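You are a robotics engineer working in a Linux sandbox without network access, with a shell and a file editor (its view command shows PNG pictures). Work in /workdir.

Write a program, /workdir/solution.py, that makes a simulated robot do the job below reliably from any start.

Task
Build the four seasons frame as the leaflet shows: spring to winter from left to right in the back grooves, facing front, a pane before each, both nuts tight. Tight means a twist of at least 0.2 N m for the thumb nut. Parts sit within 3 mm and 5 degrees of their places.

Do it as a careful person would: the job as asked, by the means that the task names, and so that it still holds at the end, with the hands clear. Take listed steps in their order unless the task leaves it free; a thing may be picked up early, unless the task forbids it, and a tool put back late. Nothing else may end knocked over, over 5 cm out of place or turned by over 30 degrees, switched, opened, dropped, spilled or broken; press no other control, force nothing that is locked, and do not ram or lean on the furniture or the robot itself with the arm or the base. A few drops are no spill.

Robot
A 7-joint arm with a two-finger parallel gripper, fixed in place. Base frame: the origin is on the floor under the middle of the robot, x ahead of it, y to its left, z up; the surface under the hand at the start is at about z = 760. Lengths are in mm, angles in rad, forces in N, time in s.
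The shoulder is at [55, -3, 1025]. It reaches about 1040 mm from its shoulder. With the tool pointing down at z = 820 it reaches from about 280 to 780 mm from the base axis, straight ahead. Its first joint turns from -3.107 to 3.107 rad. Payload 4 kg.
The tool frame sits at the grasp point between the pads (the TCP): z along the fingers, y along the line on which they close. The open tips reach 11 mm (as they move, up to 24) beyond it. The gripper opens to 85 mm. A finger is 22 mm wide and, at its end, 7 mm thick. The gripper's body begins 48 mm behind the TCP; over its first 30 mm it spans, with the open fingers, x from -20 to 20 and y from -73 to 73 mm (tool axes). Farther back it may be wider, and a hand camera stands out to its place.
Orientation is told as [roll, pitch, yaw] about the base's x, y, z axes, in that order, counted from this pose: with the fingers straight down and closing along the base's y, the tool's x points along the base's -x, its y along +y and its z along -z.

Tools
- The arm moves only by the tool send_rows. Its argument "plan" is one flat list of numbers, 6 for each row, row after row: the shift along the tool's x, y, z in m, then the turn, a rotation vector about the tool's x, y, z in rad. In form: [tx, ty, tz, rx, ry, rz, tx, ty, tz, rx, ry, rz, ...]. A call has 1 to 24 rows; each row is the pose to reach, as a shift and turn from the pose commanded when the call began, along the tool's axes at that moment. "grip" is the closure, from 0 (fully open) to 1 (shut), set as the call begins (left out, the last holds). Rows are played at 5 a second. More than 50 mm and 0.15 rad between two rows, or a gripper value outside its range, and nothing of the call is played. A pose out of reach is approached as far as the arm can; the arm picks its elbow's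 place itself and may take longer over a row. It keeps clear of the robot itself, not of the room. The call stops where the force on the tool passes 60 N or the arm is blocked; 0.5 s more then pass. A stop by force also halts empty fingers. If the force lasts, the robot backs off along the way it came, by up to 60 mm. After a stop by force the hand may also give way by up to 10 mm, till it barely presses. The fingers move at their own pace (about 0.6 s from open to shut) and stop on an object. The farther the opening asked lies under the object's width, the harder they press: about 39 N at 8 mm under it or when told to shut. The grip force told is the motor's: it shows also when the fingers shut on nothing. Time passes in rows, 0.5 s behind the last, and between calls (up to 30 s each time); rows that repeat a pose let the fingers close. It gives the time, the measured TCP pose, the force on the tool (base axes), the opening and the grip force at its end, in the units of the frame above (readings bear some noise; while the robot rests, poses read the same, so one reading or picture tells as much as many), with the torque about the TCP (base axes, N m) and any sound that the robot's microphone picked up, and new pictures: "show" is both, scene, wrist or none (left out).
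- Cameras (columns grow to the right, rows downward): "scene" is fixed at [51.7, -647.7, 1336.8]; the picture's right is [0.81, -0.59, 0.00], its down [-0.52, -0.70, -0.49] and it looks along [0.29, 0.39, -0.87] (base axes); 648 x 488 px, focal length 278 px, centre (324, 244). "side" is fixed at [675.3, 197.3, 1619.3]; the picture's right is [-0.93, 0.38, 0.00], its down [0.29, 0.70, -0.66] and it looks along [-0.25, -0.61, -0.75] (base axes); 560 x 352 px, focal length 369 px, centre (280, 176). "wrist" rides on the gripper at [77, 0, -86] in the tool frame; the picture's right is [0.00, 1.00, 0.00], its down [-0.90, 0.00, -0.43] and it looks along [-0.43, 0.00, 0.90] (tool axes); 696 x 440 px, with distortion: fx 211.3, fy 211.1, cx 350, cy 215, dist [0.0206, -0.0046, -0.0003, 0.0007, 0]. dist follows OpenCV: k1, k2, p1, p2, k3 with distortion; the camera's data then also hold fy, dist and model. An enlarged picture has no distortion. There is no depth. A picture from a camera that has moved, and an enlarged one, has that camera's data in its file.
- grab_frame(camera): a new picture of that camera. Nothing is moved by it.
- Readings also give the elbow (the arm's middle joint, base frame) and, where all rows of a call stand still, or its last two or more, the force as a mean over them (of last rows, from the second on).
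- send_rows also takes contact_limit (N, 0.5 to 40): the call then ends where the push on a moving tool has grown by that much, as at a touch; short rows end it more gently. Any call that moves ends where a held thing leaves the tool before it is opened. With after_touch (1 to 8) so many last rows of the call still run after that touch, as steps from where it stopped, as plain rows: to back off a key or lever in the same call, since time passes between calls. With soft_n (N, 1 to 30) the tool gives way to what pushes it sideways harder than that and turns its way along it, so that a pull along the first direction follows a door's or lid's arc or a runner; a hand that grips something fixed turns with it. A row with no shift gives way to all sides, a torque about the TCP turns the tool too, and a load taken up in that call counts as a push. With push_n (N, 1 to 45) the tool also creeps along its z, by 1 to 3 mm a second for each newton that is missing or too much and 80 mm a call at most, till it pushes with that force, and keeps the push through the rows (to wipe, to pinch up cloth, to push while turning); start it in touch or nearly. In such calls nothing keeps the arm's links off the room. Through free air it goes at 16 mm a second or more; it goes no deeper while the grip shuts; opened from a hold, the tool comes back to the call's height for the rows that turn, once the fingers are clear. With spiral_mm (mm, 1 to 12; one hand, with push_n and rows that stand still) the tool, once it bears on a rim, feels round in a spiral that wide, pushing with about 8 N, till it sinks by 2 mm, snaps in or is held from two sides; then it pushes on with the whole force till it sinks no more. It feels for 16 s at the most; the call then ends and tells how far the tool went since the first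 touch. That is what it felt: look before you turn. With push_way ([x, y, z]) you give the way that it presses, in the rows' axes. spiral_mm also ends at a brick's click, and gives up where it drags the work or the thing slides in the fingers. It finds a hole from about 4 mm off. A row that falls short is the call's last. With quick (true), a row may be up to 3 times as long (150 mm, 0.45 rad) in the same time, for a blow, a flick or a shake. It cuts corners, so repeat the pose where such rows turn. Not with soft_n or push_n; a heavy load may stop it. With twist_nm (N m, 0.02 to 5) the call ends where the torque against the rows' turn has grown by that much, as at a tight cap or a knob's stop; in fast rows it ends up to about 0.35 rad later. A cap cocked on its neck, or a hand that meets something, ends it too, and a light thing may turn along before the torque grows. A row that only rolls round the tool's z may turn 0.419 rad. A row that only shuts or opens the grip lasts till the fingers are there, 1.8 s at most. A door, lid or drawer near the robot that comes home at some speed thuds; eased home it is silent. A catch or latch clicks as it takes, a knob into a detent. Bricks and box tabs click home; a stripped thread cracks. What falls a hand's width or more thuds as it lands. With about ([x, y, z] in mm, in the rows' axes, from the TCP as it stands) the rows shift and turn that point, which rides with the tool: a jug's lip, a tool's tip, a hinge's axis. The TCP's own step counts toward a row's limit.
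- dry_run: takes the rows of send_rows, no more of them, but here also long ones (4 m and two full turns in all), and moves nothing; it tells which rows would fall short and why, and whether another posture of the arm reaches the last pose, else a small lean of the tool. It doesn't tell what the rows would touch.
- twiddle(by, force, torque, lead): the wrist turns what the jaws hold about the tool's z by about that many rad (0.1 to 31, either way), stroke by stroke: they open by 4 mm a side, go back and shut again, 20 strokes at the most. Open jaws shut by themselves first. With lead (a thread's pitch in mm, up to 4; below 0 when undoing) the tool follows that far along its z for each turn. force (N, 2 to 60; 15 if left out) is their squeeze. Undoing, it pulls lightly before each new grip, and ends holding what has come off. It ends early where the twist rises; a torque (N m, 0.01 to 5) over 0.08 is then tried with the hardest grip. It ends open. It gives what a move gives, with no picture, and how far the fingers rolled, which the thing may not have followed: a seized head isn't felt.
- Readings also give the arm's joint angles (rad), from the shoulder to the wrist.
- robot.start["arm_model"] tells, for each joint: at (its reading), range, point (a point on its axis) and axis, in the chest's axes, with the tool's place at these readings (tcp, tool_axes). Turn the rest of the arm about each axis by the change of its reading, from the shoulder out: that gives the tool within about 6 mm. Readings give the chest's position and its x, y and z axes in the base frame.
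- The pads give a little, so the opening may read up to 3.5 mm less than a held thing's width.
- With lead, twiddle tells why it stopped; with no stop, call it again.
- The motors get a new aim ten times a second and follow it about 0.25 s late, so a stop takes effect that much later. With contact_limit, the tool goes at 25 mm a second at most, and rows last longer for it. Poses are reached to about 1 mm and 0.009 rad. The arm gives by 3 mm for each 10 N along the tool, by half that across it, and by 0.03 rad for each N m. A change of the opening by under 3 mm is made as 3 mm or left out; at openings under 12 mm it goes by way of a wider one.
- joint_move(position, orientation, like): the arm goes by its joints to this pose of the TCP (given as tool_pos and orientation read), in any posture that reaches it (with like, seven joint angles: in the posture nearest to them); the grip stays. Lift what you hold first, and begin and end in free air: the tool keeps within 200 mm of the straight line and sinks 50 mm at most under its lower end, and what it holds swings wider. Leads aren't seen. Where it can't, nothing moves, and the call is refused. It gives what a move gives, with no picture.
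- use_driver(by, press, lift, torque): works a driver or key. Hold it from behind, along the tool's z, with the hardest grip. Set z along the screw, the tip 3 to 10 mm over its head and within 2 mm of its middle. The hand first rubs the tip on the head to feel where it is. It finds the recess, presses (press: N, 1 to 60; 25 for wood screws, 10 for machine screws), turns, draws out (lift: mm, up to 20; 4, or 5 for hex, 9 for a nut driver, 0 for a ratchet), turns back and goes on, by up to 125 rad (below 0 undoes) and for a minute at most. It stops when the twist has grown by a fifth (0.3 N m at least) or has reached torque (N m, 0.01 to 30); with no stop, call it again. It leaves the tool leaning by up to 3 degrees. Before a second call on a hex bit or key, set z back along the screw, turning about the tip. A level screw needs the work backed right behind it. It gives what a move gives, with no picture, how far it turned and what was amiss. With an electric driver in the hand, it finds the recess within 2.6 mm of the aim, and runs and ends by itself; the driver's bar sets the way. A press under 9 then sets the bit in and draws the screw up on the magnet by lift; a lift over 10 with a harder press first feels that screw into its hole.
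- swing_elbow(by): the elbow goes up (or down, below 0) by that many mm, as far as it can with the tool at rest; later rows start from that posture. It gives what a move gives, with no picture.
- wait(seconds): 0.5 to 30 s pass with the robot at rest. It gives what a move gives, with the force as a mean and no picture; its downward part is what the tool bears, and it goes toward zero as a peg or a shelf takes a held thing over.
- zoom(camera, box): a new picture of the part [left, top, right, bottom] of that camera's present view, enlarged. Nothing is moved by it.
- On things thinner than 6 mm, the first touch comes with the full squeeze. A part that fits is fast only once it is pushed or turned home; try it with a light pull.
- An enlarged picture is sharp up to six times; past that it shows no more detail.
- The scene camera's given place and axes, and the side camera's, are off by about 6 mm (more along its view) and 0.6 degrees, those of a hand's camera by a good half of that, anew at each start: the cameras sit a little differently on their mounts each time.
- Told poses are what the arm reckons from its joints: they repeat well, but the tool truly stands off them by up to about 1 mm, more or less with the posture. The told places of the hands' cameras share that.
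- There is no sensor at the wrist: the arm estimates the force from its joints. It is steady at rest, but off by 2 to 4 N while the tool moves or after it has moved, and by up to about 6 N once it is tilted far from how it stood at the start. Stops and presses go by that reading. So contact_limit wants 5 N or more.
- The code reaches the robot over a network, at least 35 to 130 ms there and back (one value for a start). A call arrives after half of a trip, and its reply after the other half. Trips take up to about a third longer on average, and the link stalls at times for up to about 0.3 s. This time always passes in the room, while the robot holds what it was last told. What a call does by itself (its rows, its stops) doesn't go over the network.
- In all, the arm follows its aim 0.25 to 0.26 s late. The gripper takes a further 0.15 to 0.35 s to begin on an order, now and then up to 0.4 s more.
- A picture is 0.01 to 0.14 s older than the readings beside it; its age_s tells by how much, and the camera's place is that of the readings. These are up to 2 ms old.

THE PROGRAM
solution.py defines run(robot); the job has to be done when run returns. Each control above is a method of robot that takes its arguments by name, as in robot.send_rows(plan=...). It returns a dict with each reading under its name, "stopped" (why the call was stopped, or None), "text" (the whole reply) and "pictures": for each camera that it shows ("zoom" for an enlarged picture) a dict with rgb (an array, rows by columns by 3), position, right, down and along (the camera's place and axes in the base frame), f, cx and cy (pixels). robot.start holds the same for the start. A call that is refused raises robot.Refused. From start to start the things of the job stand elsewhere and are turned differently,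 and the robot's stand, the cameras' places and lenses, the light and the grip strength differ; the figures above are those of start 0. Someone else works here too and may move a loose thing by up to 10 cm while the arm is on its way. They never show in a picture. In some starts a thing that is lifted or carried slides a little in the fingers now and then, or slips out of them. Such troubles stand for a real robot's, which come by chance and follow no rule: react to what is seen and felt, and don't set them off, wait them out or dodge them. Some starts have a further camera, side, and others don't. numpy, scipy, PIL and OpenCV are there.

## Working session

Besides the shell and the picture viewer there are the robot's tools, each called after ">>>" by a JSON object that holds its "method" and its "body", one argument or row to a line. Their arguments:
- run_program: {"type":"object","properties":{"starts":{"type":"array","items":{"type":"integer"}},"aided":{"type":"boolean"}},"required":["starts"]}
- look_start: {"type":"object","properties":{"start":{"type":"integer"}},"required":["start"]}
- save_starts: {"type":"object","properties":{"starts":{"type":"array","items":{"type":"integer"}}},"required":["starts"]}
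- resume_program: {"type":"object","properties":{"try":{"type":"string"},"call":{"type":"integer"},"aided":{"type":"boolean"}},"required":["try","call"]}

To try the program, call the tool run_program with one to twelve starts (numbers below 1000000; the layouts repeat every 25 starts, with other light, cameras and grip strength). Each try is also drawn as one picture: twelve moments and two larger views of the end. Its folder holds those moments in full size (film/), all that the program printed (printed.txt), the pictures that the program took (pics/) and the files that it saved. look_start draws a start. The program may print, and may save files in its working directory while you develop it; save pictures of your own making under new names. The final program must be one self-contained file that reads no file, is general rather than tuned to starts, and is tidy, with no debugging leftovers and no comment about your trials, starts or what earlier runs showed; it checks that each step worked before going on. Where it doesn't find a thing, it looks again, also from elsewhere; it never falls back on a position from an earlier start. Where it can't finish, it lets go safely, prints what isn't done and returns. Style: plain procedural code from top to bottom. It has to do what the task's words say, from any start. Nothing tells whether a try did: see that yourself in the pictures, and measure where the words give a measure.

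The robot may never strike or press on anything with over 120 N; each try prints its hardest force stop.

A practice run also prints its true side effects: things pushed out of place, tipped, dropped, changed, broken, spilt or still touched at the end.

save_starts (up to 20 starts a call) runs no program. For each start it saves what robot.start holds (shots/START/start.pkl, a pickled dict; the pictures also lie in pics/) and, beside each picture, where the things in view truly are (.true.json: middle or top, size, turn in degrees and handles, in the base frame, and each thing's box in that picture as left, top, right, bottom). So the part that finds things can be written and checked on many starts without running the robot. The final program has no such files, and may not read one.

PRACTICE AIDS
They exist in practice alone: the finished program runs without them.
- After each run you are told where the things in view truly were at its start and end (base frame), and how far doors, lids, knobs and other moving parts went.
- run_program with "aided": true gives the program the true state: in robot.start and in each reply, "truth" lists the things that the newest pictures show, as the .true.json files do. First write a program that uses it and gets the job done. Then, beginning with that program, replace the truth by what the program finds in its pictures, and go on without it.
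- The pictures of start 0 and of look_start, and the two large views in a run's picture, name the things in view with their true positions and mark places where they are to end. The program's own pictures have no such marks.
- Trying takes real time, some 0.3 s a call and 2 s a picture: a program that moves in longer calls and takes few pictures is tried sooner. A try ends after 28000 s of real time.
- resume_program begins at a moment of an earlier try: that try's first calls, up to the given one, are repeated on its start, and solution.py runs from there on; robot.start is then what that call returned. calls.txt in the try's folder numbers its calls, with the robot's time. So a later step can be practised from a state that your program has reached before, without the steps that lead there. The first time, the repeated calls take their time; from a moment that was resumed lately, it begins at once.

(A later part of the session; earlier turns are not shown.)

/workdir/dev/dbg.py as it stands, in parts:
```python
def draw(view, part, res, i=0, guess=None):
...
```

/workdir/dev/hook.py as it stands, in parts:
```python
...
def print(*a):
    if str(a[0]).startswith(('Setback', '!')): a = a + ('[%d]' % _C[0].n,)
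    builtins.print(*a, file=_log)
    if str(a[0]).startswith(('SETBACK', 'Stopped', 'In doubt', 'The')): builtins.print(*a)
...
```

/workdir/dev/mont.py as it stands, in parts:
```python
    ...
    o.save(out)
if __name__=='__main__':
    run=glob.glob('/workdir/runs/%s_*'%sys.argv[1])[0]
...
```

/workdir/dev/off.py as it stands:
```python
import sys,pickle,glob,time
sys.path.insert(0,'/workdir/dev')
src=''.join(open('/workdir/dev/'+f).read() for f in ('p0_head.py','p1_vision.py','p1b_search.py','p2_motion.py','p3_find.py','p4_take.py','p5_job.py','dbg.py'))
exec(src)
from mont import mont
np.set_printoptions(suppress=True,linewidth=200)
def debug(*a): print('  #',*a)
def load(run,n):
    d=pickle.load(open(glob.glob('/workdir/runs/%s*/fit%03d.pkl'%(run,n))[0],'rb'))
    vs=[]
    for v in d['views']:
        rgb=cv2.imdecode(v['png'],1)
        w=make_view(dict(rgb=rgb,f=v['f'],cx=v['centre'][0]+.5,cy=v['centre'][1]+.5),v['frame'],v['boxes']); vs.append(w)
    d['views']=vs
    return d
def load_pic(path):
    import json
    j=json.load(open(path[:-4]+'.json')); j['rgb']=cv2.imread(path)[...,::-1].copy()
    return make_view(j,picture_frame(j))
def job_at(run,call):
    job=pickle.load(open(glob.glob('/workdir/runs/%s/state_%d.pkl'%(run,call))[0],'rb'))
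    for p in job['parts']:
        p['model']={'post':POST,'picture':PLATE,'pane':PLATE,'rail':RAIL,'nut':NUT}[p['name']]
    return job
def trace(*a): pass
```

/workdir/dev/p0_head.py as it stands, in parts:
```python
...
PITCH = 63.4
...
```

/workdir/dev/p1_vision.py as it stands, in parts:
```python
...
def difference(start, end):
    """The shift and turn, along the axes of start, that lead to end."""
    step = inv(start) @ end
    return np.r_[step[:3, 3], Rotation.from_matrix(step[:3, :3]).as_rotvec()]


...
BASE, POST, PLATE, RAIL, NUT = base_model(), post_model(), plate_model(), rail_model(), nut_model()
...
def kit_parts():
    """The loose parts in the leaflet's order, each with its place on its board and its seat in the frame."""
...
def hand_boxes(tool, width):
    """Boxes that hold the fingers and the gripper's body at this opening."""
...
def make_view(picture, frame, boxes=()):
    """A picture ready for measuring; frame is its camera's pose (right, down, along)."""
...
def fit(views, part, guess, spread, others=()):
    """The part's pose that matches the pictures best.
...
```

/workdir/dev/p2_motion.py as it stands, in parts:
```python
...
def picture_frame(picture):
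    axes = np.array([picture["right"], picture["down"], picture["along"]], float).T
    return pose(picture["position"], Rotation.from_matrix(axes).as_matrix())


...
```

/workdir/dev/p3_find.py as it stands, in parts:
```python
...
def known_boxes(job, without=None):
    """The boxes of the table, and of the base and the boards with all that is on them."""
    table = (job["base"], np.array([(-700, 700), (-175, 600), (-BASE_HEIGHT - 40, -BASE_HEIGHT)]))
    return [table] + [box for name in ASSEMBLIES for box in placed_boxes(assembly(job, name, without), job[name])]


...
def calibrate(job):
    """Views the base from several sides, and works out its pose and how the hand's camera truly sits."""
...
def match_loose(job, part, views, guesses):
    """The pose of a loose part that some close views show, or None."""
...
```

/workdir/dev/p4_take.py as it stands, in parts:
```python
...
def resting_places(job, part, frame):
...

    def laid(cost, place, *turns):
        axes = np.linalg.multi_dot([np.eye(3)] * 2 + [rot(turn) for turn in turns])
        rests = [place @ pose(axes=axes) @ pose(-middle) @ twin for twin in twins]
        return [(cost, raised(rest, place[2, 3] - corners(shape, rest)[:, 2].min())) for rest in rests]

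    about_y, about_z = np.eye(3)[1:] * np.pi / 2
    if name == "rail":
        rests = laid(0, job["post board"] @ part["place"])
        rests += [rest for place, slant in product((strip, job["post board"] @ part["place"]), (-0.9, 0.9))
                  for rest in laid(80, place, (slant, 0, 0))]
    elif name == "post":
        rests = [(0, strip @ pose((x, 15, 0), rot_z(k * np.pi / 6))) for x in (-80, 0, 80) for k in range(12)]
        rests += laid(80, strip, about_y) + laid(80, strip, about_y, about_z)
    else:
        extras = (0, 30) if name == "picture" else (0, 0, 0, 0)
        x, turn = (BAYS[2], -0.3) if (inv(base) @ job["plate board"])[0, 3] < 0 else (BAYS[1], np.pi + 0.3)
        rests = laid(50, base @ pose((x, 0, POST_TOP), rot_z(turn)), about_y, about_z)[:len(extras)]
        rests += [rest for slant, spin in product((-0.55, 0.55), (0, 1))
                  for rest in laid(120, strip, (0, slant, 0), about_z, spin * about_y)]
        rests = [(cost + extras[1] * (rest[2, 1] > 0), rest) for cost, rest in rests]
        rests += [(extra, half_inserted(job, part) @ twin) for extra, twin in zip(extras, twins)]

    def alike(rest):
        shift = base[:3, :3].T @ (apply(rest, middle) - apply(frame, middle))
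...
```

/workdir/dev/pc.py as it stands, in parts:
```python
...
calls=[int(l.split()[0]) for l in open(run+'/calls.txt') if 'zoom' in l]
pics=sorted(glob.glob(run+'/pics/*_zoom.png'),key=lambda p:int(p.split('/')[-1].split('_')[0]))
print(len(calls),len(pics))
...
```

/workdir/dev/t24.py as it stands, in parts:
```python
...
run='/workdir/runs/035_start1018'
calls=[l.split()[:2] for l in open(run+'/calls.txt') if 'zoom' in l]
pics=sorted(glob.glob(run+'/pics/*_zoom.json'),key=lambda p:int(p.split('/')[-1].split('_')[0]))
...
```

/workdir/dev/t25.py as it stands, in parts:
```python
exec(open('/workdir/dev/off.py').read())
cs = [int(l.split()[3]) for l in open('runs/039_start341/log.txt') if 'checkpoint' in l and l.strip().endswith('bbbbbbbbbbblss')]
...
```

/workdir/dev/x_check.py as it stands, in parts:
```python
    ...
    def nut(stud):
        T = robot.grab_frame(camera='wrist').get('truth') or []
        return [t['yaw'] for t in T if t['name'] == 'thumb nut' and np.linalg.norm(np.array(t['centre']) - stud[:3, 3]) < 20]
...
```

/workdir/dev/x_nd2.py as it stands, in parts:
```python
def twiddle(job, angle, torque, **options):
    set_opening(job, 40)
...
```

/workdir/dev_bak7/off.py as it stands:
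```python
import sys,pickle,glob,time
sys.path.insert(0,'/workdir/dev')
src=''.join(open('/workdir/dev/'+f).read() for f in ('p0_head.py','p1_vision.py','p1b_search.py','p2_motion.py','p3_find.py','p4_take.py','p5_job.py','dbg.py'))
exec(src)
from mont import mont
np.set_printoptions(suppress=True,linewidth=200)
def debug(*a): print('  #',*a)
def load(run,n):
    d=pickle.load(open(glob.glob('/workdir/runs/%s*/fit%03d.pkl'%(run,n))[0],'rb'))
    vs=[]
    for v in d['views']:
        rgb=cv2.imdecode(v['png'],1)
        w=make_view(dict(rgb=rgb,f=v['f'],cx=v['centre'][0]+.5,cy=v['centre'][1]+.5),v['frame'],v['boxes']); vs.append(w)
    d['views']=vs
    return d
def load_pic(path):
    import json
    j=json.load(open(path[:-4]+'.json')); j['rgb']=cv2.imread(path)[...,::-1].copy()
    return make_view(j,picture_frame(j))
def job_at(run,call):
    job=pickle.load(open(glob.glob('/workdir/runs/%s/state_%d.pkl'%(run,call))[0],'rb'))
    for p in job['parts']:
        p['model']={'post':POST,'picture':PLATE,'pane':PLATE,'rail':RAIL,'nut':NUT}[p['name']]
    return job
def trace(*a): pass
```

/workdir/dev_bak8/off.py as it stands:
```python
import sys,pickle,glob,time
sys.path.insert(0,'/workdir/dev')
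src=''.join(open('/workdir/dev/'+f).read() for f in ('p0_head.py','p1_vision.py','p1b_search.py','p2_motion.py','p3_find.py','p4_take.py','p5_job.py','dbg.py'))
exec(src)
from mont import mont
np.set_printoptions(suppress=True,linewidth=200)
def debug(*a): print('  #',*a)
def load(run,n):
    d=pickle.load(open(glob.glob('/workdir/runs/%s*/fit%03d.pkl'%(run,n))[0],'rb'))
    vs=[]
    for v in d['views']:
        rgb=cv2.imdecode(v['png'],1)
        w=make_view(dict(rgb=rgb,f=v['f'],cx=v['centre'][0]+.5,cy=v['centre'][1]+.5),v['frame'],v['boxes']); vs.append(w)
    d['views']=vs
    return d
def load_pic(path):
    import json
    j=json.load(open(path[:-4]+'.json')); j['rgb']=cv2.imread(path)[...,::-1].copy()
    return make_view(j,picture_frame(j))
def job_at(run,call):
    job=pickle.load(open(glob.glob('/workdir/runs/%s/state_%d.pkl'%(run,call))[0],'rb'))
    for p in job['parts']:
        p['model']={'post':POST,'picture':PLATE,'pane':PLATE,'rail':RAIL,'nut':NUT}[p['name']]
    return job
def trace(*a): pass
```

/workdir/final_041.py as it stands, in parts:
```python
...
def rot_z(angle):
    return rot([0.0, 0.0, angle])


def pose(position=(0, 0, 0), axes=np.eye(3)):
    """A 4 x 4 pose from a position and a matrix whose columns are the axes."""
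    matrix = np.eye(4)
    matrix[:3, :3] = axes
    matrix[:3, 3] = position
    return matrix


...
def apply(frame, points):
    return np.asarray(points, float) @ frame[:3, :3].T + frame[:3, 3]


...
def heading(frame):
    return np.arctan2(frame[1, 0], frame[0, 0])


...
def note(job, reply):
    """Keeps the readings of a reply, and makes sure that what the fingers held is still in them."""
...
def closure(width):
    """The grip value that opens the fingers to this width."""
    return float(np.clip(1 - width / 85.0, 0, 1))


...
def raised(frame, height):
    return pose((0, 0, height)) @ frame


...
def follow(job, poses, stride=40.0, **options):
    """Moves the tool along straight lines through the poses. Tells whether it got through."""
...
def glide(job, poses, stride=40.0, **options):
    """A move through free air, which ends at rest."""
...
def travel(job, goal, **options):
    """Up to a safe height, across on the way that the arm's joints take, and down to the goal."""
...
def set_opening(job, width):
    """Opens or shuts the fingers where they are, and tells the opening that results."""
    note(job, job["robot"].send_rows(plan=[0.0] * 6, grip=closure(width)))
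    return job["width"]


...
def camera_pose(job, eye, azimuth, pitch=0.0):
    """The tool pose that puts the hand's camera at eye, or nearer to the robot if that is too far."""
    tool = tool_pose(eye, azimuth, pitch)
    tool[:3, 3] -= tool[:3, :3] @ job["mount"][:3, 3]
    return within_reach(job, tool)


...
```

View /tmp/a.png

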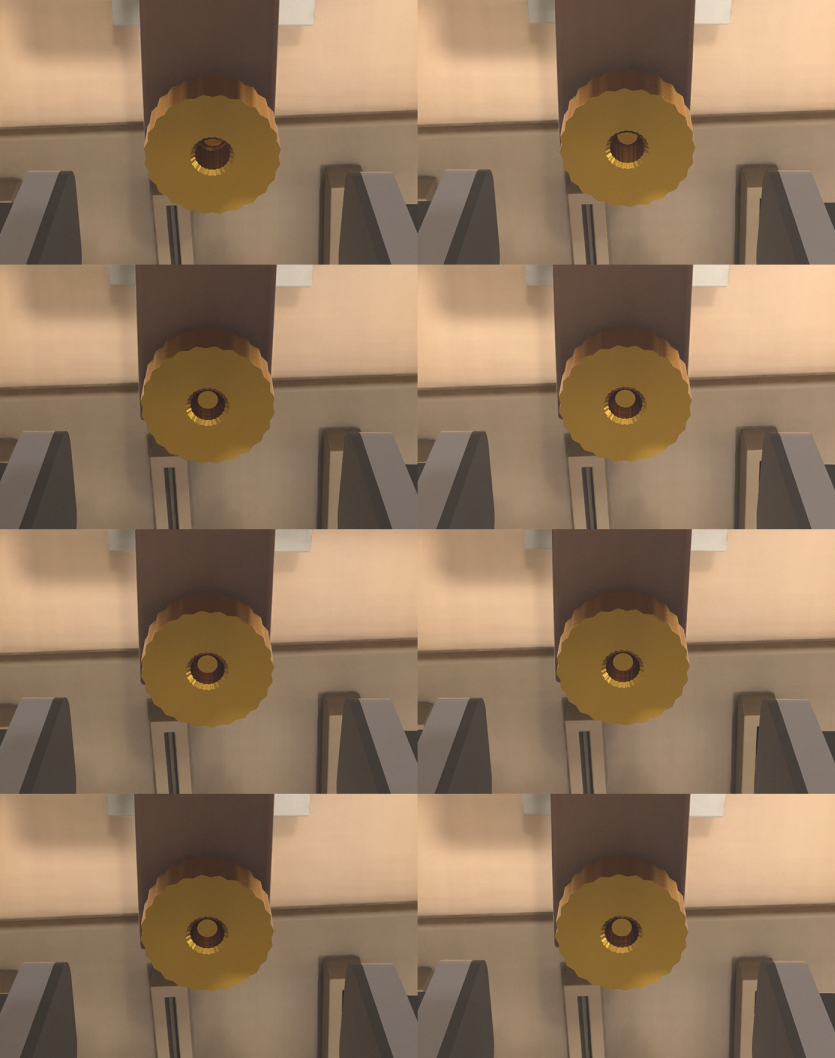

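```bash
cd /workdir; cat dev/x_check.py; cat > solution.py <<'E'
def run(robot):
    r = robot.twiddle(by=31.0, lead=1.0, torque=0.3)
    print(r["stopped"]); print(r["text"])
    r = robot.twiddle(by=4.0, lead=1.0, torque=0.3)
    print(r["stopped"]); print(r["text"])
    r = robot.twiddle(by=4.0, lead=1.0, torque=0.3, force=30)
    print(r["stopped"]); print(r["text"])
    raise SystemExit
E
```

```text
def run(robot):
    start = robot.start
    job = {"robot": robot, "parts": kit_parts(), "held": None, "correction": np.eye(4), "shoulder": np.array([55., -3, 1025])}
    note(job, start)
    job["aim"] = job["tool"]
    r = robot.grab_frame(camera="wrist")
    job["lens"] = r["pictures"]["wrist"]
    job["mount"] = inv(job["tool"]) @ picture_frame(job["lens"])
    T = r["truth"]
    b = [t for t in T if t["name"] == "frame base"][0]
    base = job["base"] = pose((*b["centre"][:2], 780), rot_z(np.radians(b["yaw"])))
    travel(job, camera_pose(job, apply(base, (0, -150, 230)), heading(base) + np.pi / 2, 0.95))
    r = robot.grab_frame(camera="wrist")
    for t in r["truth"]:
        if t["name"] in ("clear pane",) or "picture" in t["name"] and "board" not in t["name"]:
            print(t["name"], apply(inv(base), t["centre"]).round(1), t["yaw"], t["tilt"])
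    v = look(job, apply(base, list(product((-150, 150), (-34, 34), (-20, 115)))))
    cv2.imwrite("front.png", v["rgb"][..., ::-1])

    def nut(stud):
        T = robot.grab_frame(camera='wrist').get('truth') or []
        return [t['yaw'] for t in T if t['name'] == 'thumb nut' and np.linalg.norm(np.array(t['centre']) - stud[:3, 3]) < 20]
    for part in job["parts"][-2:]:
        job["part"] = part
        stud = stud_top(job, part)
        travel(job, over_stud(job, part, 30), grip=closure(40))
        before = nut(stud)
        align(job, over_stud(job, part, 3.5), (0, 0, fingertip(2 * NUT_RADIUS)))
        set_opening(job, 0)
        t0 = robot.wait(seconds=0.5)["wrist_torque"][2]
        out = []
        y0 = heading(job["tool"])
        for k in range(6):
            r = note(job, robot.send_rows(plan=[0, 0, 0, 0, 0, 0.012, 0, 0, 0, 0, 0, 0.024, 0, 0, 0, 0, 0, 0.024]))
            out.append((round(r["wrist_torque"][2] - t0, 2), round(float(np.degrees(heading(job["tool"]) - y0)), 1), nut(stud)))
            if abs(out[-1][0]) > 0.4:
                break
        note(job, r); job["aim"] = job["tool"]
        set_opening(job, 40)
        glide(job, [raised(job["aim"], 30)])
        print("nut", before, out, nut(stud))
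```

>>> {"method": "resume_program", "body": {
  "try": "041_start1027",
  "call": 399,
  "aided": true
}}

```text
start 1027: the program ran to its end; ended at 1137 s after 3 calls; force stops 0; side effects: none; picture: runs/042_start1027/film.png
truly, at the start (base frame, mm): frame post middle [286.0, -458.0, 821.0], turned -139.0 degrees; frame post middle [330.0, -509.0, 821.0], turned -139.0 degrees; frame post middle [374.0, -561.0, 821.0], turned -139.0 degrees; spring picture middle [653.0, -133.0, 811.0], turned -132.0 degrees; clear pane middle [620.0, 26.0, 811.0], turned -132.0 degrees; summer picture middle [555.0, -45.0, 811.0], turned -132.0 degrees; clear pane middle [669.0, -18.0, 811.0], turned -132.0 degrees; autumn picture middle [702.0, -178.0, 811.0], turned -132.0 degrees; clear pane middle [718.0, -62.0, 811.0], turned -132.0 degrees; winter picture middle [604.0, -89.0, 811.0], turned -132.0 degrees; clear pane middle [766.0, -107.0, 811.0], turned -132.0 degrees; top rail middle [221.0, -552.0, 781.0], turned -49.0 degrees; thumb nut middle [235.0, -406.0, 774.0], turned -17.0 degrees; thumb nut middle [199.0, -429.0, 774.0], turned -139.0 degrees; picture board middle [662.0, -76.0, 772.0], turned -132.0 degrees
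truly, at the end (base frame, mm): frame post middle [515.0, -250.0, 817.0], turned -135.0 degrees; frame post middle [470.0, -295.0, 817.0], turned -134.0 degrees; frame post middle [425.0, -339.0, 817.0], turned -135.0 degrees; spring picture middle [542.0, -231.0, 823.0], turned -135.0 degrees; clear pane middle [399.0, -358.0, 823.0], turned -135.0 degrees; summer picture middle [496.0, -275.0, 823.0], turned -135.0 degrees; clear pane middle [444.0, -314.0, 823.0], turned -136.0 degrees; autumn picture middle [452.0, -320.0, 823.0], turned -135.0 degrees; clear pane middle [489.0, -269.0, 823.0], turned -136.0 degrees; winter picture middle [406.0, -366.0, 823.0], turned -135.0 degrees; clear pane middle [534.0, -224.0, 823.0], turned -135.0 degrees; top rail middle [470.0, -295.0, 873.0], turned -135.0 degrees; thumb nut middle [562.0, -204.0, 884.0], turned -111.0 degrees; thumb nut middle [378.0, -385.0, 884.0], turned -179.0 degrees; frame base middle [470.0, -295.0, 824.0], turned -135.0 degrees; picture board middle [661.0, -76.0, 772.0], turned -132.0 degrees
None
time: 1082.7
tool_pos: [561.5, -204.0, 908.2]
orientation: [0.002, 0.005, 1.438]
ft_force: [1.4, 0.2, 0.7]
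mean force: [1.34, 0.19, 0.68]
wrist_torque: [-0.11, 0.13, -0.2]
width: 38.4
grasp_force: 0.1
joint angles: [-0.154, 0.682, 0.412, 1.374, -0.276, 1.143, -1.105]
elbow: [322.9, -47.0, 1350.1]
chest position: [0.1, 0.0, 1024.8]
chest axes: [[1.0, 0.0, 0.0], [0.0, 1.0, 0.0], [0.0, 0.0, 1.0]]
fingers rolled: 8.779
strokes: 7
None
time: 1112.6
tool_pos: [561.7, -203.8, 907.7]
orientation: [0.003, 0.012, 0.618]
ft_force: [0.9, -2.8, 1.5]
mean force: [0.95, -2.73, 2.24]
wrist_torque: [0.41, 0.02, -0.21]
width: 38.8
grasp_force: 0.1
joint angles: [-0.045, 0.723, 0.618, 1.368, -0.415, 1.19, -1.822]
elbow: [339.9, -18.9, 1338.1]
chest position: [0.1, 0.0, 1024.8]
chest axes: [[1.0, 0.0, 0.0], [0.0, 1.0, 0.0], [0.0, 0.0, 1.0]]
fingers rolled: 3.997
strokes: 5
None
time: 1137.1
tool_pos: [561.4, -204.0, 908.2]
orientation: [-0.003, 0.012, -0.213]
ft_force: [0.2, -1.7, 1.2]
mean force: [0.27, -1.55, 1.29]
wrist_torque: [0.19, 0.01, -0.21]
width: 37.7
grasp_force: 0.0
joint angles: [0.047, 0.771, 0.819, 1.37, -0.559, 1.248, -2.548]
elbow: [356.9, 7.1, 1322.9]
chest position: [0.1, 0.0, 1024.8]
chest axes: [[1.0, 0.0, 0.0], [0.0, 1.0, 0.0], [0.0, 0.0, 1.0]]
fingers rolled: 3.997
strokes: 2
```

```bash
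cd /workdir; cat final_041.py dev/x_check.py > solution.py && sed -i 's/for k in range(6):/for k in range(10):/; s/abs(out\[-1\]\[0\]) > 0.4/abs(out[-1][0]) > 0.6/' solution.py
```

```text
(no output)
```

>>> {"method": "resume_program", "body": {
  "try": "041_start1027",
  "call": 464,
  "aided": true
}}

```text
start 1027: the program ran to its end; ended at 1686 s after 62 calls; force stops 0; side effects: none; picture: runs/043_start1027/film.png
truly, at the start (base frame, mm): frame post middle [286.0, -458.0, 821.0], turned -139.0 degrees; frame post middle [330.0, -509.0, 821.0], turned -139.0 degrees; frame post middle [374.0, -561.0, 821.0], turned -139.0 degrees; spring picture middle [653.0, -133.0, 811.0], turned -132.0 degrees; clear pane middle [620.0, 26.0, 811.0], turned -132.0 degrees; summer picture middle [555.0, -45.0, 811.0], turned -132.0 degrees; clear pane middle [669.0, -18.0, 811.0], turned -132.0 degrees; autumn picture middle [702.0, -178.0, 811.0], turned -132.0 degrees; clear pane middle [718.0, -62.0, 811.0], turned -132.0 degrees; winter picture middle [604.0, -89.0, 811.0], turned -132.0 degrees; clear pane middle [766.0, -107.0, 811.0], turned -132.0 degrees; top rail middle [221.0, -552.0, 781.0], turned -49.0 degrees; thumb nut middle [235.0, -406.0, 774.0], turned -17.0 degrees; thumb nut middle [199.0, -429.0, 774.0], turned -139.0 degrees; picture board middle [662.0, -76.0, 772.0], turned -132.0 degrees
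truly, at the end (base frame, mm): frame post middle [515.0, -250.0, 817.0], turned -135.0 degrees; frame post middle [470.0, -295.0, 817.0], turned -134.0 degrees; frame post middle [425.0, -339.0, 817.0], turned -135.0 degrees; spring picture middle [541.0, -231.0, 823.0], turned -135.0 degrees; clear pane middle [399.0, -358.0, 823.0], turned -135.0 degrees; summer picture middle [496.0, -275.0, 823.0], turned -136.0 degrees; clear pane middle [444.0, -314.0, 823.0], turned -136.0 degrees; autumn picture middle [452.0, -320.0, 823.0], turned -135.0 degrees; clear pane middle [489.0, -269.0, 823.0], turned -135.0 degrees; winter picture middle [406.0, -366.0, 823.0], turned -135.0 degrees; clear pane middle [534.0, -224.0, 823.0], turned -135.0 degrees; top rail middle [470.0, -295.0, 873.0], turned -135.0 degrees; thumb nut middle [561.0, -204.0, 884.0], turned -118.0 degrees; thumb nut middle [379.0, -385.0, 884.0], turned -180.0 degrees; frame base middle [470.0, -295.0, 824.0], turned -135.0 degrees; picture board middle [661.0, -76.0, 772.0], turned -132.0 degrees
spring picture [-95.5   6.4  43. ] -135.0 0
clear pane [94.8 -5.7 43. ] -135.0 0
summer picture [-32.5   4.2  43. ] -136.0 0
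clear pane [31.8 -4.9 43. ] -136.0 0
autumn picture [30.4  4.9 43. ] -135.0 0
clear pane [-31.8  -4.9  43. ] -136.0 0
winter picture [95.5  4.9 43. ] -135.0 0
clear pane [-94.8  -4.2  43. ] -136.0 0
nut [-179.0] [(0.19, -1.3, [-179.0]), (0.07, -2.8, [-179.0]), (0.11, -4.2, [-179.0]), (0.12, -5.4, [-179.0]), (0.3, -6.8, [-179.0]), (0.29, -8.3, [-179.0]), (0.38, -9.5, [-179.0]), (0.4, -10.7, [-179.0]), (0.42, -11.8, [-180.0]), (0.48, -13.5, [-180.0])] [180.0]
nut [-118.0] [(0.08, -0.9, [-118.0]), (0.08, -2.3, [-118.0]), (0.06, -3.9, [-118.0]), (0.08, -5.3, [-118.0]), (0.03, -6.8, [-118.0]), (0.08, -7.9, [-118.0]), (0.05, -9.3, [-118.0]), (0.1, -10.9, [-118.0]), (0.05, -11.9, [-118.0]), (0.04, -13.5, [-118.0])] [-118.0]
```

```bash
cd /workdir && python - <<'E'
s=open('dev/x_check.py').read()
a=s.index('    travel(job, camera_pose(job, apply(base, (0, -150'); b=s.index('    def nut(stud)')
s=s[:a]+s[b:]
a=s.index('        set_opening(job, 0)')
s=s[:a]+'''        home = job["aim"]
        for opening in (36, 0):
            follow(job, [home @ pose(axes=rot_z(-0.1))] * 2)
            set_opening(job, opening)
            r = robot.wait(seconds=0.5)
            out = [r["wrist_torque"][2]]
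            for k in range(12):
                r = note(job, robot.send_rows(plan=[0, 0, 0, 0, 0, 0.012, 0, 0, 0, 0, 0, 0.024, 0, 0, 0, 0, 0, 0.024]))
                out.append(r["wrist_torque"][2])
            note(job, r); job["aim"] = job["tool"]
            print(opening, "w", r["width"], "F", r["grasp_force"], r["ft_force"], out, before, nut(stud), r["joint angles"])
            set_opening(job, 40)
        glide(job, [raised(job["aim"], 30)])
'''
open('dev/x_check2.py','w').write(s)
E
cat final_041.py dev/x_check2.py > solution.py
```

```text
(no output)
```

>>> {"method": "resume_program", "body": {
  "try": "041_start1027",
  "call": 464,
  "aided": true
}}

```text
start 1027: the program ran to its end; ended at 1723 s after 80 calls; force stops 0; side effects: none; picture: runs/044_start1027/film.png
truly, at the start (base frame, mm): frame post middle [286.0, -458.0, 821.0], turned -139.0 degrees; frame post middle [330.0, -509.0, 821.0], turned -139.0 degrees; frame post middle [374.0, -561.0, 821.0], turned -139.0 degrees; spring picture middle [653.0, -133.0, 811.0], turned -132.0 degrees; clear pane middle [620.0, 26.0, 811.0], turned -132.0 degrees; summer picture middle [555.0, -45.0, 811.0], turned -132.0 degrees; clear pane middle [669.0, -18.0, 811.0], turned -132.0 degrees; autumn picture middle [702.0, -178.0, 811.0], turned -132.0 degrees; clear pane middle [718.0, -62.0, 811.0], turned -132.0 degrees; winter picture middle [604.0, -89.0, 811.0], turned -132.0 degrees; clear pane middle [766.0, -107.0, 811.0], turned -132.0 degrees; top rail middle [221.0, -552.0, 781.0], turned -49.0 degrees; thumb nut middle [235.0, -406.0, 774.0], turned -17.0 degrees; thumb nut middle [199.0, -429.0, 774.0], turned -139.0 degrees; picture board middle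 [662.0, -76.0, 772.0], turned -132.0 degrees
truly, at the end (base frame, mm): frame post middle [515.0, -250.0, 817.0], turned -135.0 degrees; frame post middle [470.0, -295.0, 817.0], turned -134.0 degrees; frame post middle [425.0, -339.0, 817.0], turned -135.0 degrees; spring picture middle [541.0, -231.0, 823.0], turned -135.0 degrees; clear pane middle [399.0, -358.0, 823.0], turned -135.0 degrees; summer picture middle [496.0, -275.0, 823.0], turned -136.0 degrees; clear pane middle [444.0, -314.0, 823.0], turned -136.0 degrees; autumn picture middle [452.0, -320.0, 823.0], turned -135.0 degrees; clear pane middle [489.0, -269.0, 823.0], turned -136.0 degrees; winter picture middle [406.0, -366.0, 823.0], turned -135.0 degrees; clear pane middle [534.0, -225.0, 823.0], turned -135.0 degrees; top rail middle [470.0, -295.0, 873.0], turned -135.0 degrees; thumb nut middle [562.0, -204.0, 884.0], turned -118.0 degrees; thumb nut middle [378.0, -385.0, 884.0], turned -179.0 degrees; frame base middle [470.0, -295.0, 824.0], turned -135.0 degrees; picture board middle [661.0, -76.0, 772.0], turned -132.0 degrees
36 w 36.7 F 0.0 [2.6, -1.6, 1.6] [-0.28, -0.36, -0.37, -0.14, -0.2, -0.3, -0.26, -0.29, -0.25, -0.28, -0.38, -0.19, -0.17] [-179.0] [-179.0] [-0.433, 0.665, 0.757, 1.546, -0.492, 1.129, -1.25]
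0 w 24.5 F 21.0 [2.9, -2.2, 1.1] [-0.23, -0.23, -0.22, -0.2, -0.26, -0.16, -0.14, -0.35, -0.34, -0.28, -0.19, -0.14, -0.09] [-179.0] [-179.0] [-0.431, 0.663, 0.754, 1.546, -0.485, 1.131, -1.246]
36 w 35.7 F 0.0 [1.7, -2.7, 1.3] [-0.12, -0.12, -0.13, -0.22, -0.32, -0.38, -0.37, -0.38, -0.34, -0.28, -0.21, -0.25, -0.3] [-118.0] [-118.0] [0.009, 0.742, 0.731, 1.386, -0.504, 1.203, -1.777]
0 w 25.2 F 20.8 [2.1, -4.0, 0.5] [-0.05, 0.02, 0.03, -0.04, -0.16, -0.07, -0.05, -0.22, -0.14, -0.24, -0.23, -0.17, -0.26] [-118.0] [-118.0] [0.019, 0.745, 0.75, 1.391, -0.518, 1.201, -1.763]
```

```bash
cd /workdir; python - <<'E'
s=open('dev/x_check2.py').read()
a=s.index('        home = job["aim"]')
s=s[:a]+'''        def roll(a, n=2):
            return note(job, robot.send_rows(plan=[v for k in range(1, n + 1) for v in (0, 0, 0, 0, 0, a * k / n)]))
        def grip(g):
            return note(job, robot.send_rows(plan=[0] * 6, grip=g))
        roll(0.4, 4)
        grip(1.0)
        roll(-0.9, 9)
        print("nut", before, "loosened to", nut(stud))
        for k in range(16):
            g = grip(1.0)
            a = roll(0.08)
            b = robot.wait(seconds=0.5)
            grip(closure(34))
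            c = robot.wait(seconds=0.5)
            print("  F %.1f w %.1f hand %.0f" % (a["grasp_force"], a["width"], np.degrees(heading(job["tool"]))), nut(stud), "%.2f %.2f" % (a["wrist_torque"][2] - c["wrist_torque"][2], b["wrist_torque"][2] - c["wrist_torque"][2]), c["wrist_torque"][2])
        job["aim"] = job["tool"]
        glide(job, [raised(job["aim"], 30)])
'''
open('dev/x_check3.py','w').write(s)
E
cat final_041.py dev/x_check3.py > solution.py
```

```text
(no output)
```

>>> {"method": "resume_program", "body": {
  "try": "041_start1027",
  "call": 464,
  "aided": true
}}

```text
start 1027: the program ran to its end; ended at 1839 s after 213 calls; force stops 0; side effects: none; picture: runs/045_start1027/film.png
truly, at the start (base frame, mm): frame post middle [286.0, -458.0, 821.0], turned -139.0 degrees; frame post middle [330.0, -509.0, 821.0], turned -139.0 degrees; frame post middle [374.0, -561.0, 821.0], turned -139.0 degrees; spring picture middle [653.0, -133.0, 811.0], turned -132.0 degrees; clear pane middle [620.0, 26.0, 811.0], turned -132.0 degrees; summer picture middle [555.0, -45.0, 811.0], turned -132.0 degrees; clear pane middle [669.0, -18.0, 811.0], turned -132.0 degrees; autumn picture middle [702.0, -178.0, 811.0], turned -132.0 degrees; clear pane middle [718.0, -62.0, 811.0], turned -132.0 degrees; winter picture middle [604.0, -89.0, 811.0], turned -132.0 degrees; clear pane middle [766.0, -107.0, 811.0], turned -132.0 degrees; top rail middle [221.0, -552.0, 781.0], turned -49.0 degrees; thumb nut middle [235.0, -406.0, 774.0], turned -17.0 degrees; thumb nut middle [199.0, -429.0, 774.0], turned -139.0 degrees; picture board middle [662.0, -76.0, 772.0], turned -132.0 degrees
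truly, at the end (base frame, mm): frame post middle [515.0, -250.0, 817.0], turned -135.0 degrees; frame post middle [470.0, -295.0, 817.0], turned -134.0 degrees; frame post middle [425.0, -340.0, 817.0], turned -135.0 degrees; spring picture middle [541.0, -231.0, 823.0], turned -135.0 degrees; clear pane middle [399.0, -358.0, 823.0], turned -135.0 degrees; summer picture middle [496.0, -275.0, 823.0], turned -135.0 degrees; clear pane middle [444.0, -314.0, 823.0], turned -135.0 degrees; autumn picture middle [452.0, -320.0, 823.0], turned -135.0 degrees; clear pane middle [489.0, -269.0, 823.0], turned -135.0 degrees; winter picture middle [406.0, -366.0, 823.0], turned -135.0 degrees; clear pane middle [534.0, -224.0, 823.0], turned -135.0 degrees; top rail middle [470.0, -295.0, 873.0], turned -135.0 degrees; thumb nut middle [561.0, -204.0, 884.0], turned -118.0 degrees; thumb nut middle [379.0, -386.0, 884.0], turned -177.0 degrees; frame base middle [470.0, -295.0, 824.0], turned -135.0 degrees; picture board middle [661.0, -76.0, 772.0], turned -132.0 degrees
nut [-179.0] loosened to [-144.0]
  F 21.0 w 24.5 hand -111 [-148.0] 0.03 0.00 -0.28
  F 20.8 w 24.5 hand -116 [-152.0] 0.00 0.00 -0.24
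  F 20.8 w 24.5 hand -120 [-157.0] -0.02 -0.03 -0.21
  F 20.4 w 24.5 hand -125 [-161.0] 0.07 0.06 -0.1
  F 20.5 w 24.5 hand -129 [-166.0] 0.09 0.01 -0.24
  F 20.8 w 24.5 hand -134 [-170.0] 0.11 0.03 -0.2
  F 20.5 w 24.5 hand -138 [-173.0] 0.18 0.09 -0.19
  F 21.1 w 24.5 hand -143 [-176.0] 0.30 0.18 -0.29
  F 20.9 w 25.2 hand -148 [-177.0] 0.19 0.14 -0.25
  F 20.9 w 25.2 hand -152 [-177.0] 0.06 0.00 -0.17
  F 20.8 w 25.5 hand -157 [-177.0] 0.11 0.08 -0.2
  F 21.2 w 25.5 hand -161 [-177.0] 0.13 0.09 -0.21
  F 20.9 w 25.2 hand -166 [-177.0] 0.06 0.01 -0.19
  F 21.2 w 25.2 hand -170 [-177.0] 0.02 0.00 -0.28
  F 20.9 w 24.5 hand -175 [-177.0] -0.11 -0.06 -0.25
  F 21.0 w 24.5 hand -180 [-177.0] 0.29 0.18 -0.04
nut [-118.0] loosened to [-117.0]
  F 21.0 w 25.2 hand -111 [-117.0] -0.05 -0.05 -0.19
  F 20.8 w 24.5 hand -115 [-117.0] 0.10 0.06 -0.25
  F 20.6 w 24.5 hand -120 [-117.0] 0.29 0.22 -0.29
  F 20.7 w 25.2 hand -125 [-118.0] 0.14 0.08 -0.24
  F 20.6 w 25.2 hand -129 [-118.0] 0.08 0.03 -0.19
  F 20.4 w 25.5 hand -134 [-118.0] 0.20 0.18 -0.23
  F 20.8 w 25.5 hand -138 [-118.0] 0.12 0.11 -0.35
  F 21.2 w 25.2 hand -143 [-118.0] 0.07 0.05 -0.31
  F 20.8 w 24.8 hand -148 [-118.0] 0.01 -0.05 -0.29
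  F 21.0 w 24.5 hand -152 [-118.0] 0.06 0.03 -0.32
  F 21.0 w 24.5 hand -157 [-118.0] 0.21 0.19 -0.29
  F 21.1 w 25.2 hand -161 [-118.0] 0.24 0.20 -0.12
  F 20.9 w 25.2 hand -166 [-118.0] 0.18 0.09 -0.1
  F 20.9 w 25.5 hand -170 [-118.0] 0.15 0.15 -0.26
  F 20.5 w 25.5 hand -175 [-118.0] 0.06 0.00 -0.24
  F 20.5 w 25.2 hand -180 [-118.0] 0.05 0.01 -0.26
```

```bash
cd /workdir
cat > dev/t20.py <<'E'
import sys; sys.path.insert(0,'/workdir/dev')
exec(open('/workdir/dev/off.py').read())
import json
def zooms(run):
    calls=[int(l.split()[0]) for l in open(run+'/calls.txt') if 'zoom' in l]
    pics=sorted(glob.glob(run+'/pics/*_zoom.png'),key=lambda p:int(p.split('/')[-1].split('_')[0]))
    return dict(zip(calls,pics))
ref=job_at('039_start340',sorted(int(p.split('_')[-1][:-4]) for p in glob.glob('/workdir/runs/039_start340/state_*.pkl'))[0])
def view_of(job,path,width=85):
    j=json.load(open(path[:-4]+'.json')); j['rgb']=cv2.imread(path)[...,::-1].copy()
    job['tool']=picture_frame(j)@inv(ref['mount'])
    return make_view(j,picture_frame(j)@job['correction'],hand_boxes(job['tool'],width))
def replay(run,xy):
    global glide, look
    Z=zooms(run); order=sorted(Z)
    job=dict(ref,parts=kit_parts(),correction=np.eye(4),base=pose((*xy,ref['base'][2,3]),rot_z(np.radians(-135))))
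    first=[i for i,c in enumerate(order) if abs((view_of(job,Z[c]) and job['tool'])[2,3]-1010)<3][0]
    it=iter(order[first:])
    glide=lambda *a,**k:None
    look=lambda job,*a,**k:view_of(job,Z[next(it)])
    calibrate(job)
    return job,Z
if __name__=='__main__':
    job,Z=replay('/workdir/runs/041_start1033',(364,-399.5))
    print(job['base'][:3,3],difference(np.eye(4),job['correction']).round(3))
    for p in job['parts'][:11]:
        p['state']='built'
    for i,p in enumerate([p for p in job['parts'] if p['name']=='picture']): p['seat']=pose(((i-1.5)*PITCH,4.75,0))
    part=job['parts'][11]
    for c in (343,391,481,531):
        v=view_of(job,Z[c],46)
        fr=job['base']@part['seat']
        f=fit([v],RAIL,fr,(1.5,2,6,.01,.05,.012),known_boxes(job,part))
        print(c,f['quality'],f['count'],difference(fr,f['frame']).round(3))
        if c==343: cv2.imwrite('/tmp/a.png',cv2.resize(draw(v,RAIL,f,0)[...,::-1],None,fx=1,fy=1))
E
python dev/t20.py; grep -h "# nut height\|# height" runs/028_*/log.txt | head -5; grep -n "debug" dev/p5_job.py | head -20
```

```text
[ 361.41782029 -399.76571452  780.        ] [-0.017  0.918 -0.292 -0.006 -0.006  0.003]
343 0.7812547588720155 62 [ 0.13   0.048 -3.494 -0.001  0.003  0.   ]
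391 0.7425356722989169 60 [-0.059 -0.421 -3.554 -0.001  0.003 -0.   ]
481 0.7919925151297191 61 [ 0.078  0.837 -3.568 -0.001  0.002 -0.004]
531 0.7902902967551824 59 [-0.338  0.556 -3.71  -0.001  0.008 -0.005]
  # nut height 7.706520961000365
  # nut height 5.505052551537119
  # nut height 3.183503150837055
  # nut height 2.7430134347254125
  # nut height 7.963592024022205
80:    debug('rail', moved, truth_in(job, job["part"], job['tool'] @ rough["frame"]), truth_in(job, job["part"], job['tool'] @ job["held"]))
122:    debug('seated', difference(frame, found["frame"]).round(3), truth_in(job, part, frame), likeness(part, [view], frame, boxes) if part["name"] == "picture" else '')
179:    debug('nut', 'lean %.0f' % np.degrees(lean(nut)), nut_middle(nut).round(1), truth_in(job, job['part'], nut))
245:    debug('nut height', found["frame"][2, 3] - stud[2, 3])
258:            debug('before', truth_nut(job, stud_top(job, part)))
260:            debug('after', truth_nut(job, stud_top(job, part)))
289:            debug('calib', difference(np.eye(4), job["correction"]).round(4), job["base"][:3, 3], np.degrees(heading(job["base"])))
```

View /tmp/a.png

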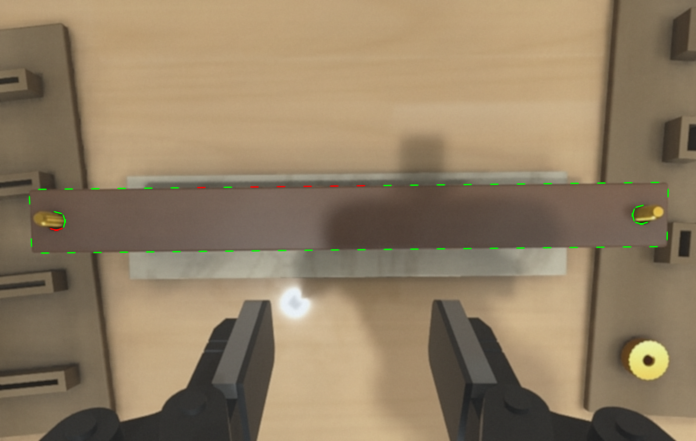

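```bash
cd /workdir && sed -n '/^def resting(/,/^def match_nut(/p' dev/p3_find.py | cut -c1-160; for r in runs/028_*; do grep -h "# nut height" $r/log.txt | awk '{printf "%.2f ", $4}'; echo; done
```

```text
def resting(shape, frame, boxes):
    """The nearest pose in which a part touches the table, base or board close under it without sinking in."""
    slabs = [box for box in boxes if np.ptp(box[1], axis=1)[:2].min() > 60]
    spread = np.array([1, 1, 1, 0.03, 0.03, 0.03])
    points, middle = bulk_points(shape), pose(shape["bulk"].mean(1))
    up = frame[2, :3]
    slant = np.cross(np.round(up), up)
    if np.linalg.norm(slant) < 0.05 and np.abs(up).max() > 0.99:
        frame = frame @ middle @ pose(axes=rot(slant)) @ inv(middle)

    def misses(step):
        gaps = box_gaps(apply(shifted(frame, step * spread), points), slabs)
        return np.r_[step, 3 * np.minimum(gaps, 0), 3 * np.clip(gaps.min(), 0, 4)]

    return shifted(frame, least_squares(misses, np.zeros(6), max_nfev=30).x * spread)


def is_vacant(job, part, frame):
    """Whether a part can have this pose: it does not run through known things, nor is it where one of its like is."""
    shape = part["model"]
    middle, ends = shape["bulk"].mean(1), list(product(*shape["bulk"]))

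    def distance(other, axes):
        return cdist(apply(frame, ends)[:, :axes], apply(other, ends)[:, :axes]).min(1).max()

    if all(distance(slot, 2) > 2.5 for slot in empty_slots(job, part)):
        for other in job["parts"]:
            if other["model"] is shape and other["state"] != "loose":
                built = other["state"] == "built"
                known = job["base"] @ other["seat"] if built else job[other["board"]] @ other["place"]
                if distance(known, 3) < 14:
                    return False
    inside = apply(frame, middle + 0.3 * (bulk_points(shape) - middle))
    return np.mean(box_gaps(inside, known_boxes(job)[1:]) < 0) < 0.3


def credit(job, shape, found):
    """The evidence for a loose part's fit, which dwindles as the part would sink into the table or the frame."""
    solids = known_boxes(job)[:1] + placed_boxes(assembly(job, "base"), job["base"])
    gap = box_gaps(apply(found["frame"], bulk_points(shape)), solids).min()
    return evidence(found) * np.exp(min(gap + 3, 0) / 1.5)


def empty_slots(job, part):
    """The poses that a part would have in each empty mortise, groove or holder that it fits."""
    alike = [p for p in job["parts"] if p["model"] is part["model"]]
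    return ([job["base"] @ p["seat"] for p in alike if p["state"] != "built"]
            + [job[p["board"]] @ p["place"] for p in alike if p["state"] != "stored"])


def match_loose(job, part, views, guesses):
    """The pose of a loose part that some close views show, or None."""
    shape, boxes = part["model"], known_boxes(job)
    sizes = np.ptp(shape["bulk"], axis=1)
    spread = np.r_[np.maximum(3, sizes / 45), np.where(sizes == sizes.max(), 0.08, 3 / sizes.max())]
    twins = shape["twins"][::2] if part["name"] == "post" else shape["twins"][:1]

    def merit(found):
        return credit(job, shape, found) * is_vacant(job, part, found["frame"])

    def matches(frames):
        return [fit(views, shape, frame @ twin, share * spread, boxes)
                for frame, twin, share in product(frames, twins, (1, 0.25))]

    best = max(matches(guesses), key=merit)
    if best["quality"] < 0.5:
        best = max([best] + matches(search_views(views, shape, boxes, 3.5)), key=merit)
    best = max(best, fit(views, shape, best["frame"], spread / 3, boxes), key=merit)
    debug('best', round(best["quality"], 2), best["count"], round(merit(best), 1))
    if best["quality"] < 0.41 or merit(best) < 8:
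        return None
    return resting(shape, twin_of(part, views, best["frame"], boxes), boxes)


def sight_loose(job, part, guesses):
    """Looks closely where a loose part is thought to be and tells its pose, or None if it isn't there."""
    zone = np.concatenate([corners(part["model"], guesses[0] @ twin) for twin in part["model"]["twins"]])
    height = max(290, zone[:, 2].max() - TABLE_Z + 170)
    views = look_around(job, zone, ((-60, -70, 0.2), (-60, 70, 0.2), (60, 0, 0.2)), height)
    return match_loose(job, part, views, guesses)


def search_around(job, part, spot, eyes):
    """Looks for a loose part round a spot, first widely and then closely. Tells its pose or None."""
    shape = part["model"]
    zone = np.r_[spot[:2], TABLE_Z + 20] + [(x, y, 0) for x in (-130, 130) for y in (-130, 130)]
    views = look_around(job, zone, eyes, 350)
    for name in ASSEMBLIES:
        sight_assembly(job, name, views, (4, 4, 1, 0.002, 0.002, 0.012))
    boxes = known_boxes(job)
    guesses = [g for g in search_views(views, shape, boxes, 1.8) + empty_slots(job, part) if is_vacant(job, part, g)]
    fits = [fit(views, shape, guess, (1, 1, 1, 0.015, 0.015, 0.015), boxes) for guess in guesses]
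    fits.sort(key=lambda found: -credit(job, shape, found))
    debug('ranked', [(f["frame"][:3, 3].round().tolist(), round(float(f["quality"]), 2), f["count"]) for f in fits[:5]])
    guesses = [found["frame"] for found in fits if found["quality"] > 0.25]
    for _ in range(2):
        if not guesses:
            break
        middles = carried(guesses, shape["bulk"].mean(1)[None])[:, 0]
        near = np.linalg.norm(middles - middles[0], axis=1) < 40
        frame = sight_loose(job, part, np.array(guesses)[near][:4])
        if frame is not None:
            return frame
        guesses = list(np.array(guesses)[~near])
    return None


def find_loose(job, part):
    """The pose of a part that is out of its place: it is sought where it was last, then all over the work."""
    frame = sight_loose(job, part, [part["last seen"]]) if part.pop("set down", False) else None
    near = [part["last seen"][:3, 3], job["base"][:3, 3]]
    far = [apply(job["base"], (x, y, 0)) for x, y in ((-270, -40), (270, -40), (0, 130), (-270, 130), (270, 130))]
    searches = list(product(near, (FRONT_EYES, REAR_EYES))) + list(product(far, [FRONT_EYES]))
    while frame is None:
        if not searches:
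            raise Setback("a %s was not found" % part["name"])
        frame = search_around(job, part, *searches.pop(0))
    part["last seen"] = frame
    debug('found', part['name'], truth_in(job, part, frame))
    return frame


def brass_spots(view, height, cell=1.5, half_size=390.0):
    """Places of nut-sized spots that are yellower or shine brighter than all round them, the clearest first."""
    chart, seen, corner = top_view(view, height, cell, half_size)
    shifts = [(round(22 / cell * np.sin(a)), round(22 / cell * np.cos(a))) for a in np.arange(12) * np.pi / 6]
    score = 0
    for tint in ((0, 0.3, 1), (0.5, 0, -0.5)):
        level = cv2.GaussianBlur(chart @ np.array(tint, np.float32), (0, 0), 4.5 / cell)
        ring = np.sort([np.roll(level, shift, (0, 1)) for shift in shifts], axis=0)[-3]
        score = np.maximum(score, cv2.GaussianBlur(level - ring, (0, 0), 3 / cell) * seen)
    peaks = np.argwhere((score == cv2.dilate(score, np.ones((21, 21), np.uint8))) & (score > 0.12))
    peaks = sorted(peaks, key=lambda p: -score[tuple(p)])[:6]
    debug('spots', [((corner + cell * p[::-1]).round().tolist(), round(float(score[tuple(p)]), 2)) for p in peaks])
    return [np.r_[corner + cell * p[::-1], height] for p in peaks]


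def match_nut(job, views, centre):
7.71 5.51 3.18 2.74 7.96 5.70 3.45 2.64 2.69 2.89 2.95 
8.30 5.95 3.39 3.41 8.60 5.99 3.90 3.29 3.46 3.47 3.39 
8.09 6.03 3.44 2.94 8.22 5.83 3.94 3.25 3.28 3.29 2.92 
8.68 6.45 3.99 3.63 8.29 6.54 4.13 3.41 3.72 3.72 3.78 
8.67 6.40 3.92 3.80 8.61 6.40 4.17 3.41 3.79 3.83 3.69 3.49 
7.87 5.90 3.48 2.75 8.20 5.52 3.44 2.85 3.27 3.25 3.19 3.00 
7.61 5.20 2.98 2.25 7.58 5.28 3.27 2.42 2.80 2.68 2.81 2.77 2.48 2.72 2.69 
7.52 5.18 2.71 2.45 7.84 5.52 3.74 2.99 2.99 3.13 3.19 

8.57 6.60 4.14 4.04 8.51 6.49 4.15 3.65 4.15 4.01 3.78 
8.02 6.08 3.32 2.97 8.25 6.18 4.03 3.49 3.36 3.39 3.56 
8.66 6.59 4.22 3.63 8.73 6.25 4.39 3.80 4.14 4.20 4.07 
```

```bash
cd /workdir && cat > dev/t21.py <<'E'
__name__='x'
exec(open('/workdir/dev/t20.py').read())
job,Z=replay('/workdir/runs/041_start1033',(364,-399.5))
for p in job['parts'][:11]: p['state']='built'
for i,p in enumerate([p for p in job['parts'] if p['name']=='picture']): p['seat']=pose(((i-1.5)*PITCH,4.75,0))
part=job['parts'][11]; part['state']='loose'
job['post board']=pose((0,-900,768)); job['plate board']=pose((900,0,768))
fr=job['base']@part['seat']
calls=sorted(Z)
kinds={int(l.split()[0]):float(l.split()[1]) for l in open('/workdir/runs/041_start1033/calls.txt')}
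for c in calls:
    if c>340 and kinds.get(c+1,0)-kinds[c]>9:
        i=calls.index(c)
        vs=[view_of(job,Z[k],46) for k in calls[i-2:i+1]]
        f=match_loose(job,part,vs,[fr])
        print(c,None if f is None else min((difference(fr,f@t).round(3) for t in RAIL['twins']),key=lambda d:abs(d[3:]).sum()))
E
python dev/t21.py 2>&1 | paste - - | cut -c1-150
```

```text
  # best 0.53 259 38.3	Traceback (most recent call last):
  File "/workdir/dev/t21.py", line 15, in <module>	    f=match_loose(job,part,vs,[fr])
  File "<string>", line 1137, in match_loose	  File "<string>", line 1052, in twin_of
KeyError: 'last seen'	
```

```bash
cd /workdir && sed -i "s/^calls=sorted(Z)/part['last seen']=fr; calls=sorted(Z)/" dev/t21.py && python dev/t21.py 2>&1 | paste - - | cut -c1-150
```

```text
  # best 0.53 259 38.3	349 [ 0.192  1.31  -0.648  0.401  0.001 -0.   ]
  # best 0.48 216 23.7	373 [329.623   8.381 -94.77    0.053   0.045   1.501]
  # best 0.49 255 29.7	397 [ 2.778  1.274 -0.662  0.401  0.001 -0.001]
  # best 0.56 15 2.6	422 None
  # best 0.49 215 24.6	461 [328.335   8.055 -95.722   0.      0.      1.505]
  # best 0.56 252 43.9	487 [ 1.527  2.396 -0.426  0.404 -0.001 -0.004]
  # best 0.52 16 2.3	511 None
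  # best 0.55 247 41.9	537 [-0.65   2.056 -0.345  0.405 -0.001 -0.006]
  # best 0.51 19 2.5	561 None
  # best 0.57 257 47.0	593 [-0.48  -0.959 10.302  0.422  0.078 -0.001]
  # best 0.59 253 50.9	653 [-4.378 -1.555 10.77   0.426  0.085  0.004]
  # best 0.56 15 2.6	679 None
  # best 0.51 269 34.8	703 [-0.438 -0.016  9.308  0.42   0.068 -0.008]
  # best 0.54 263 42.0	761 [ 1.678 -1.276  9.996  0.421  0.08   0.003]
  # best 0.48 212 23.5	787 [329.792   7.936 -95.502   0.046   0.046   1.506]
```

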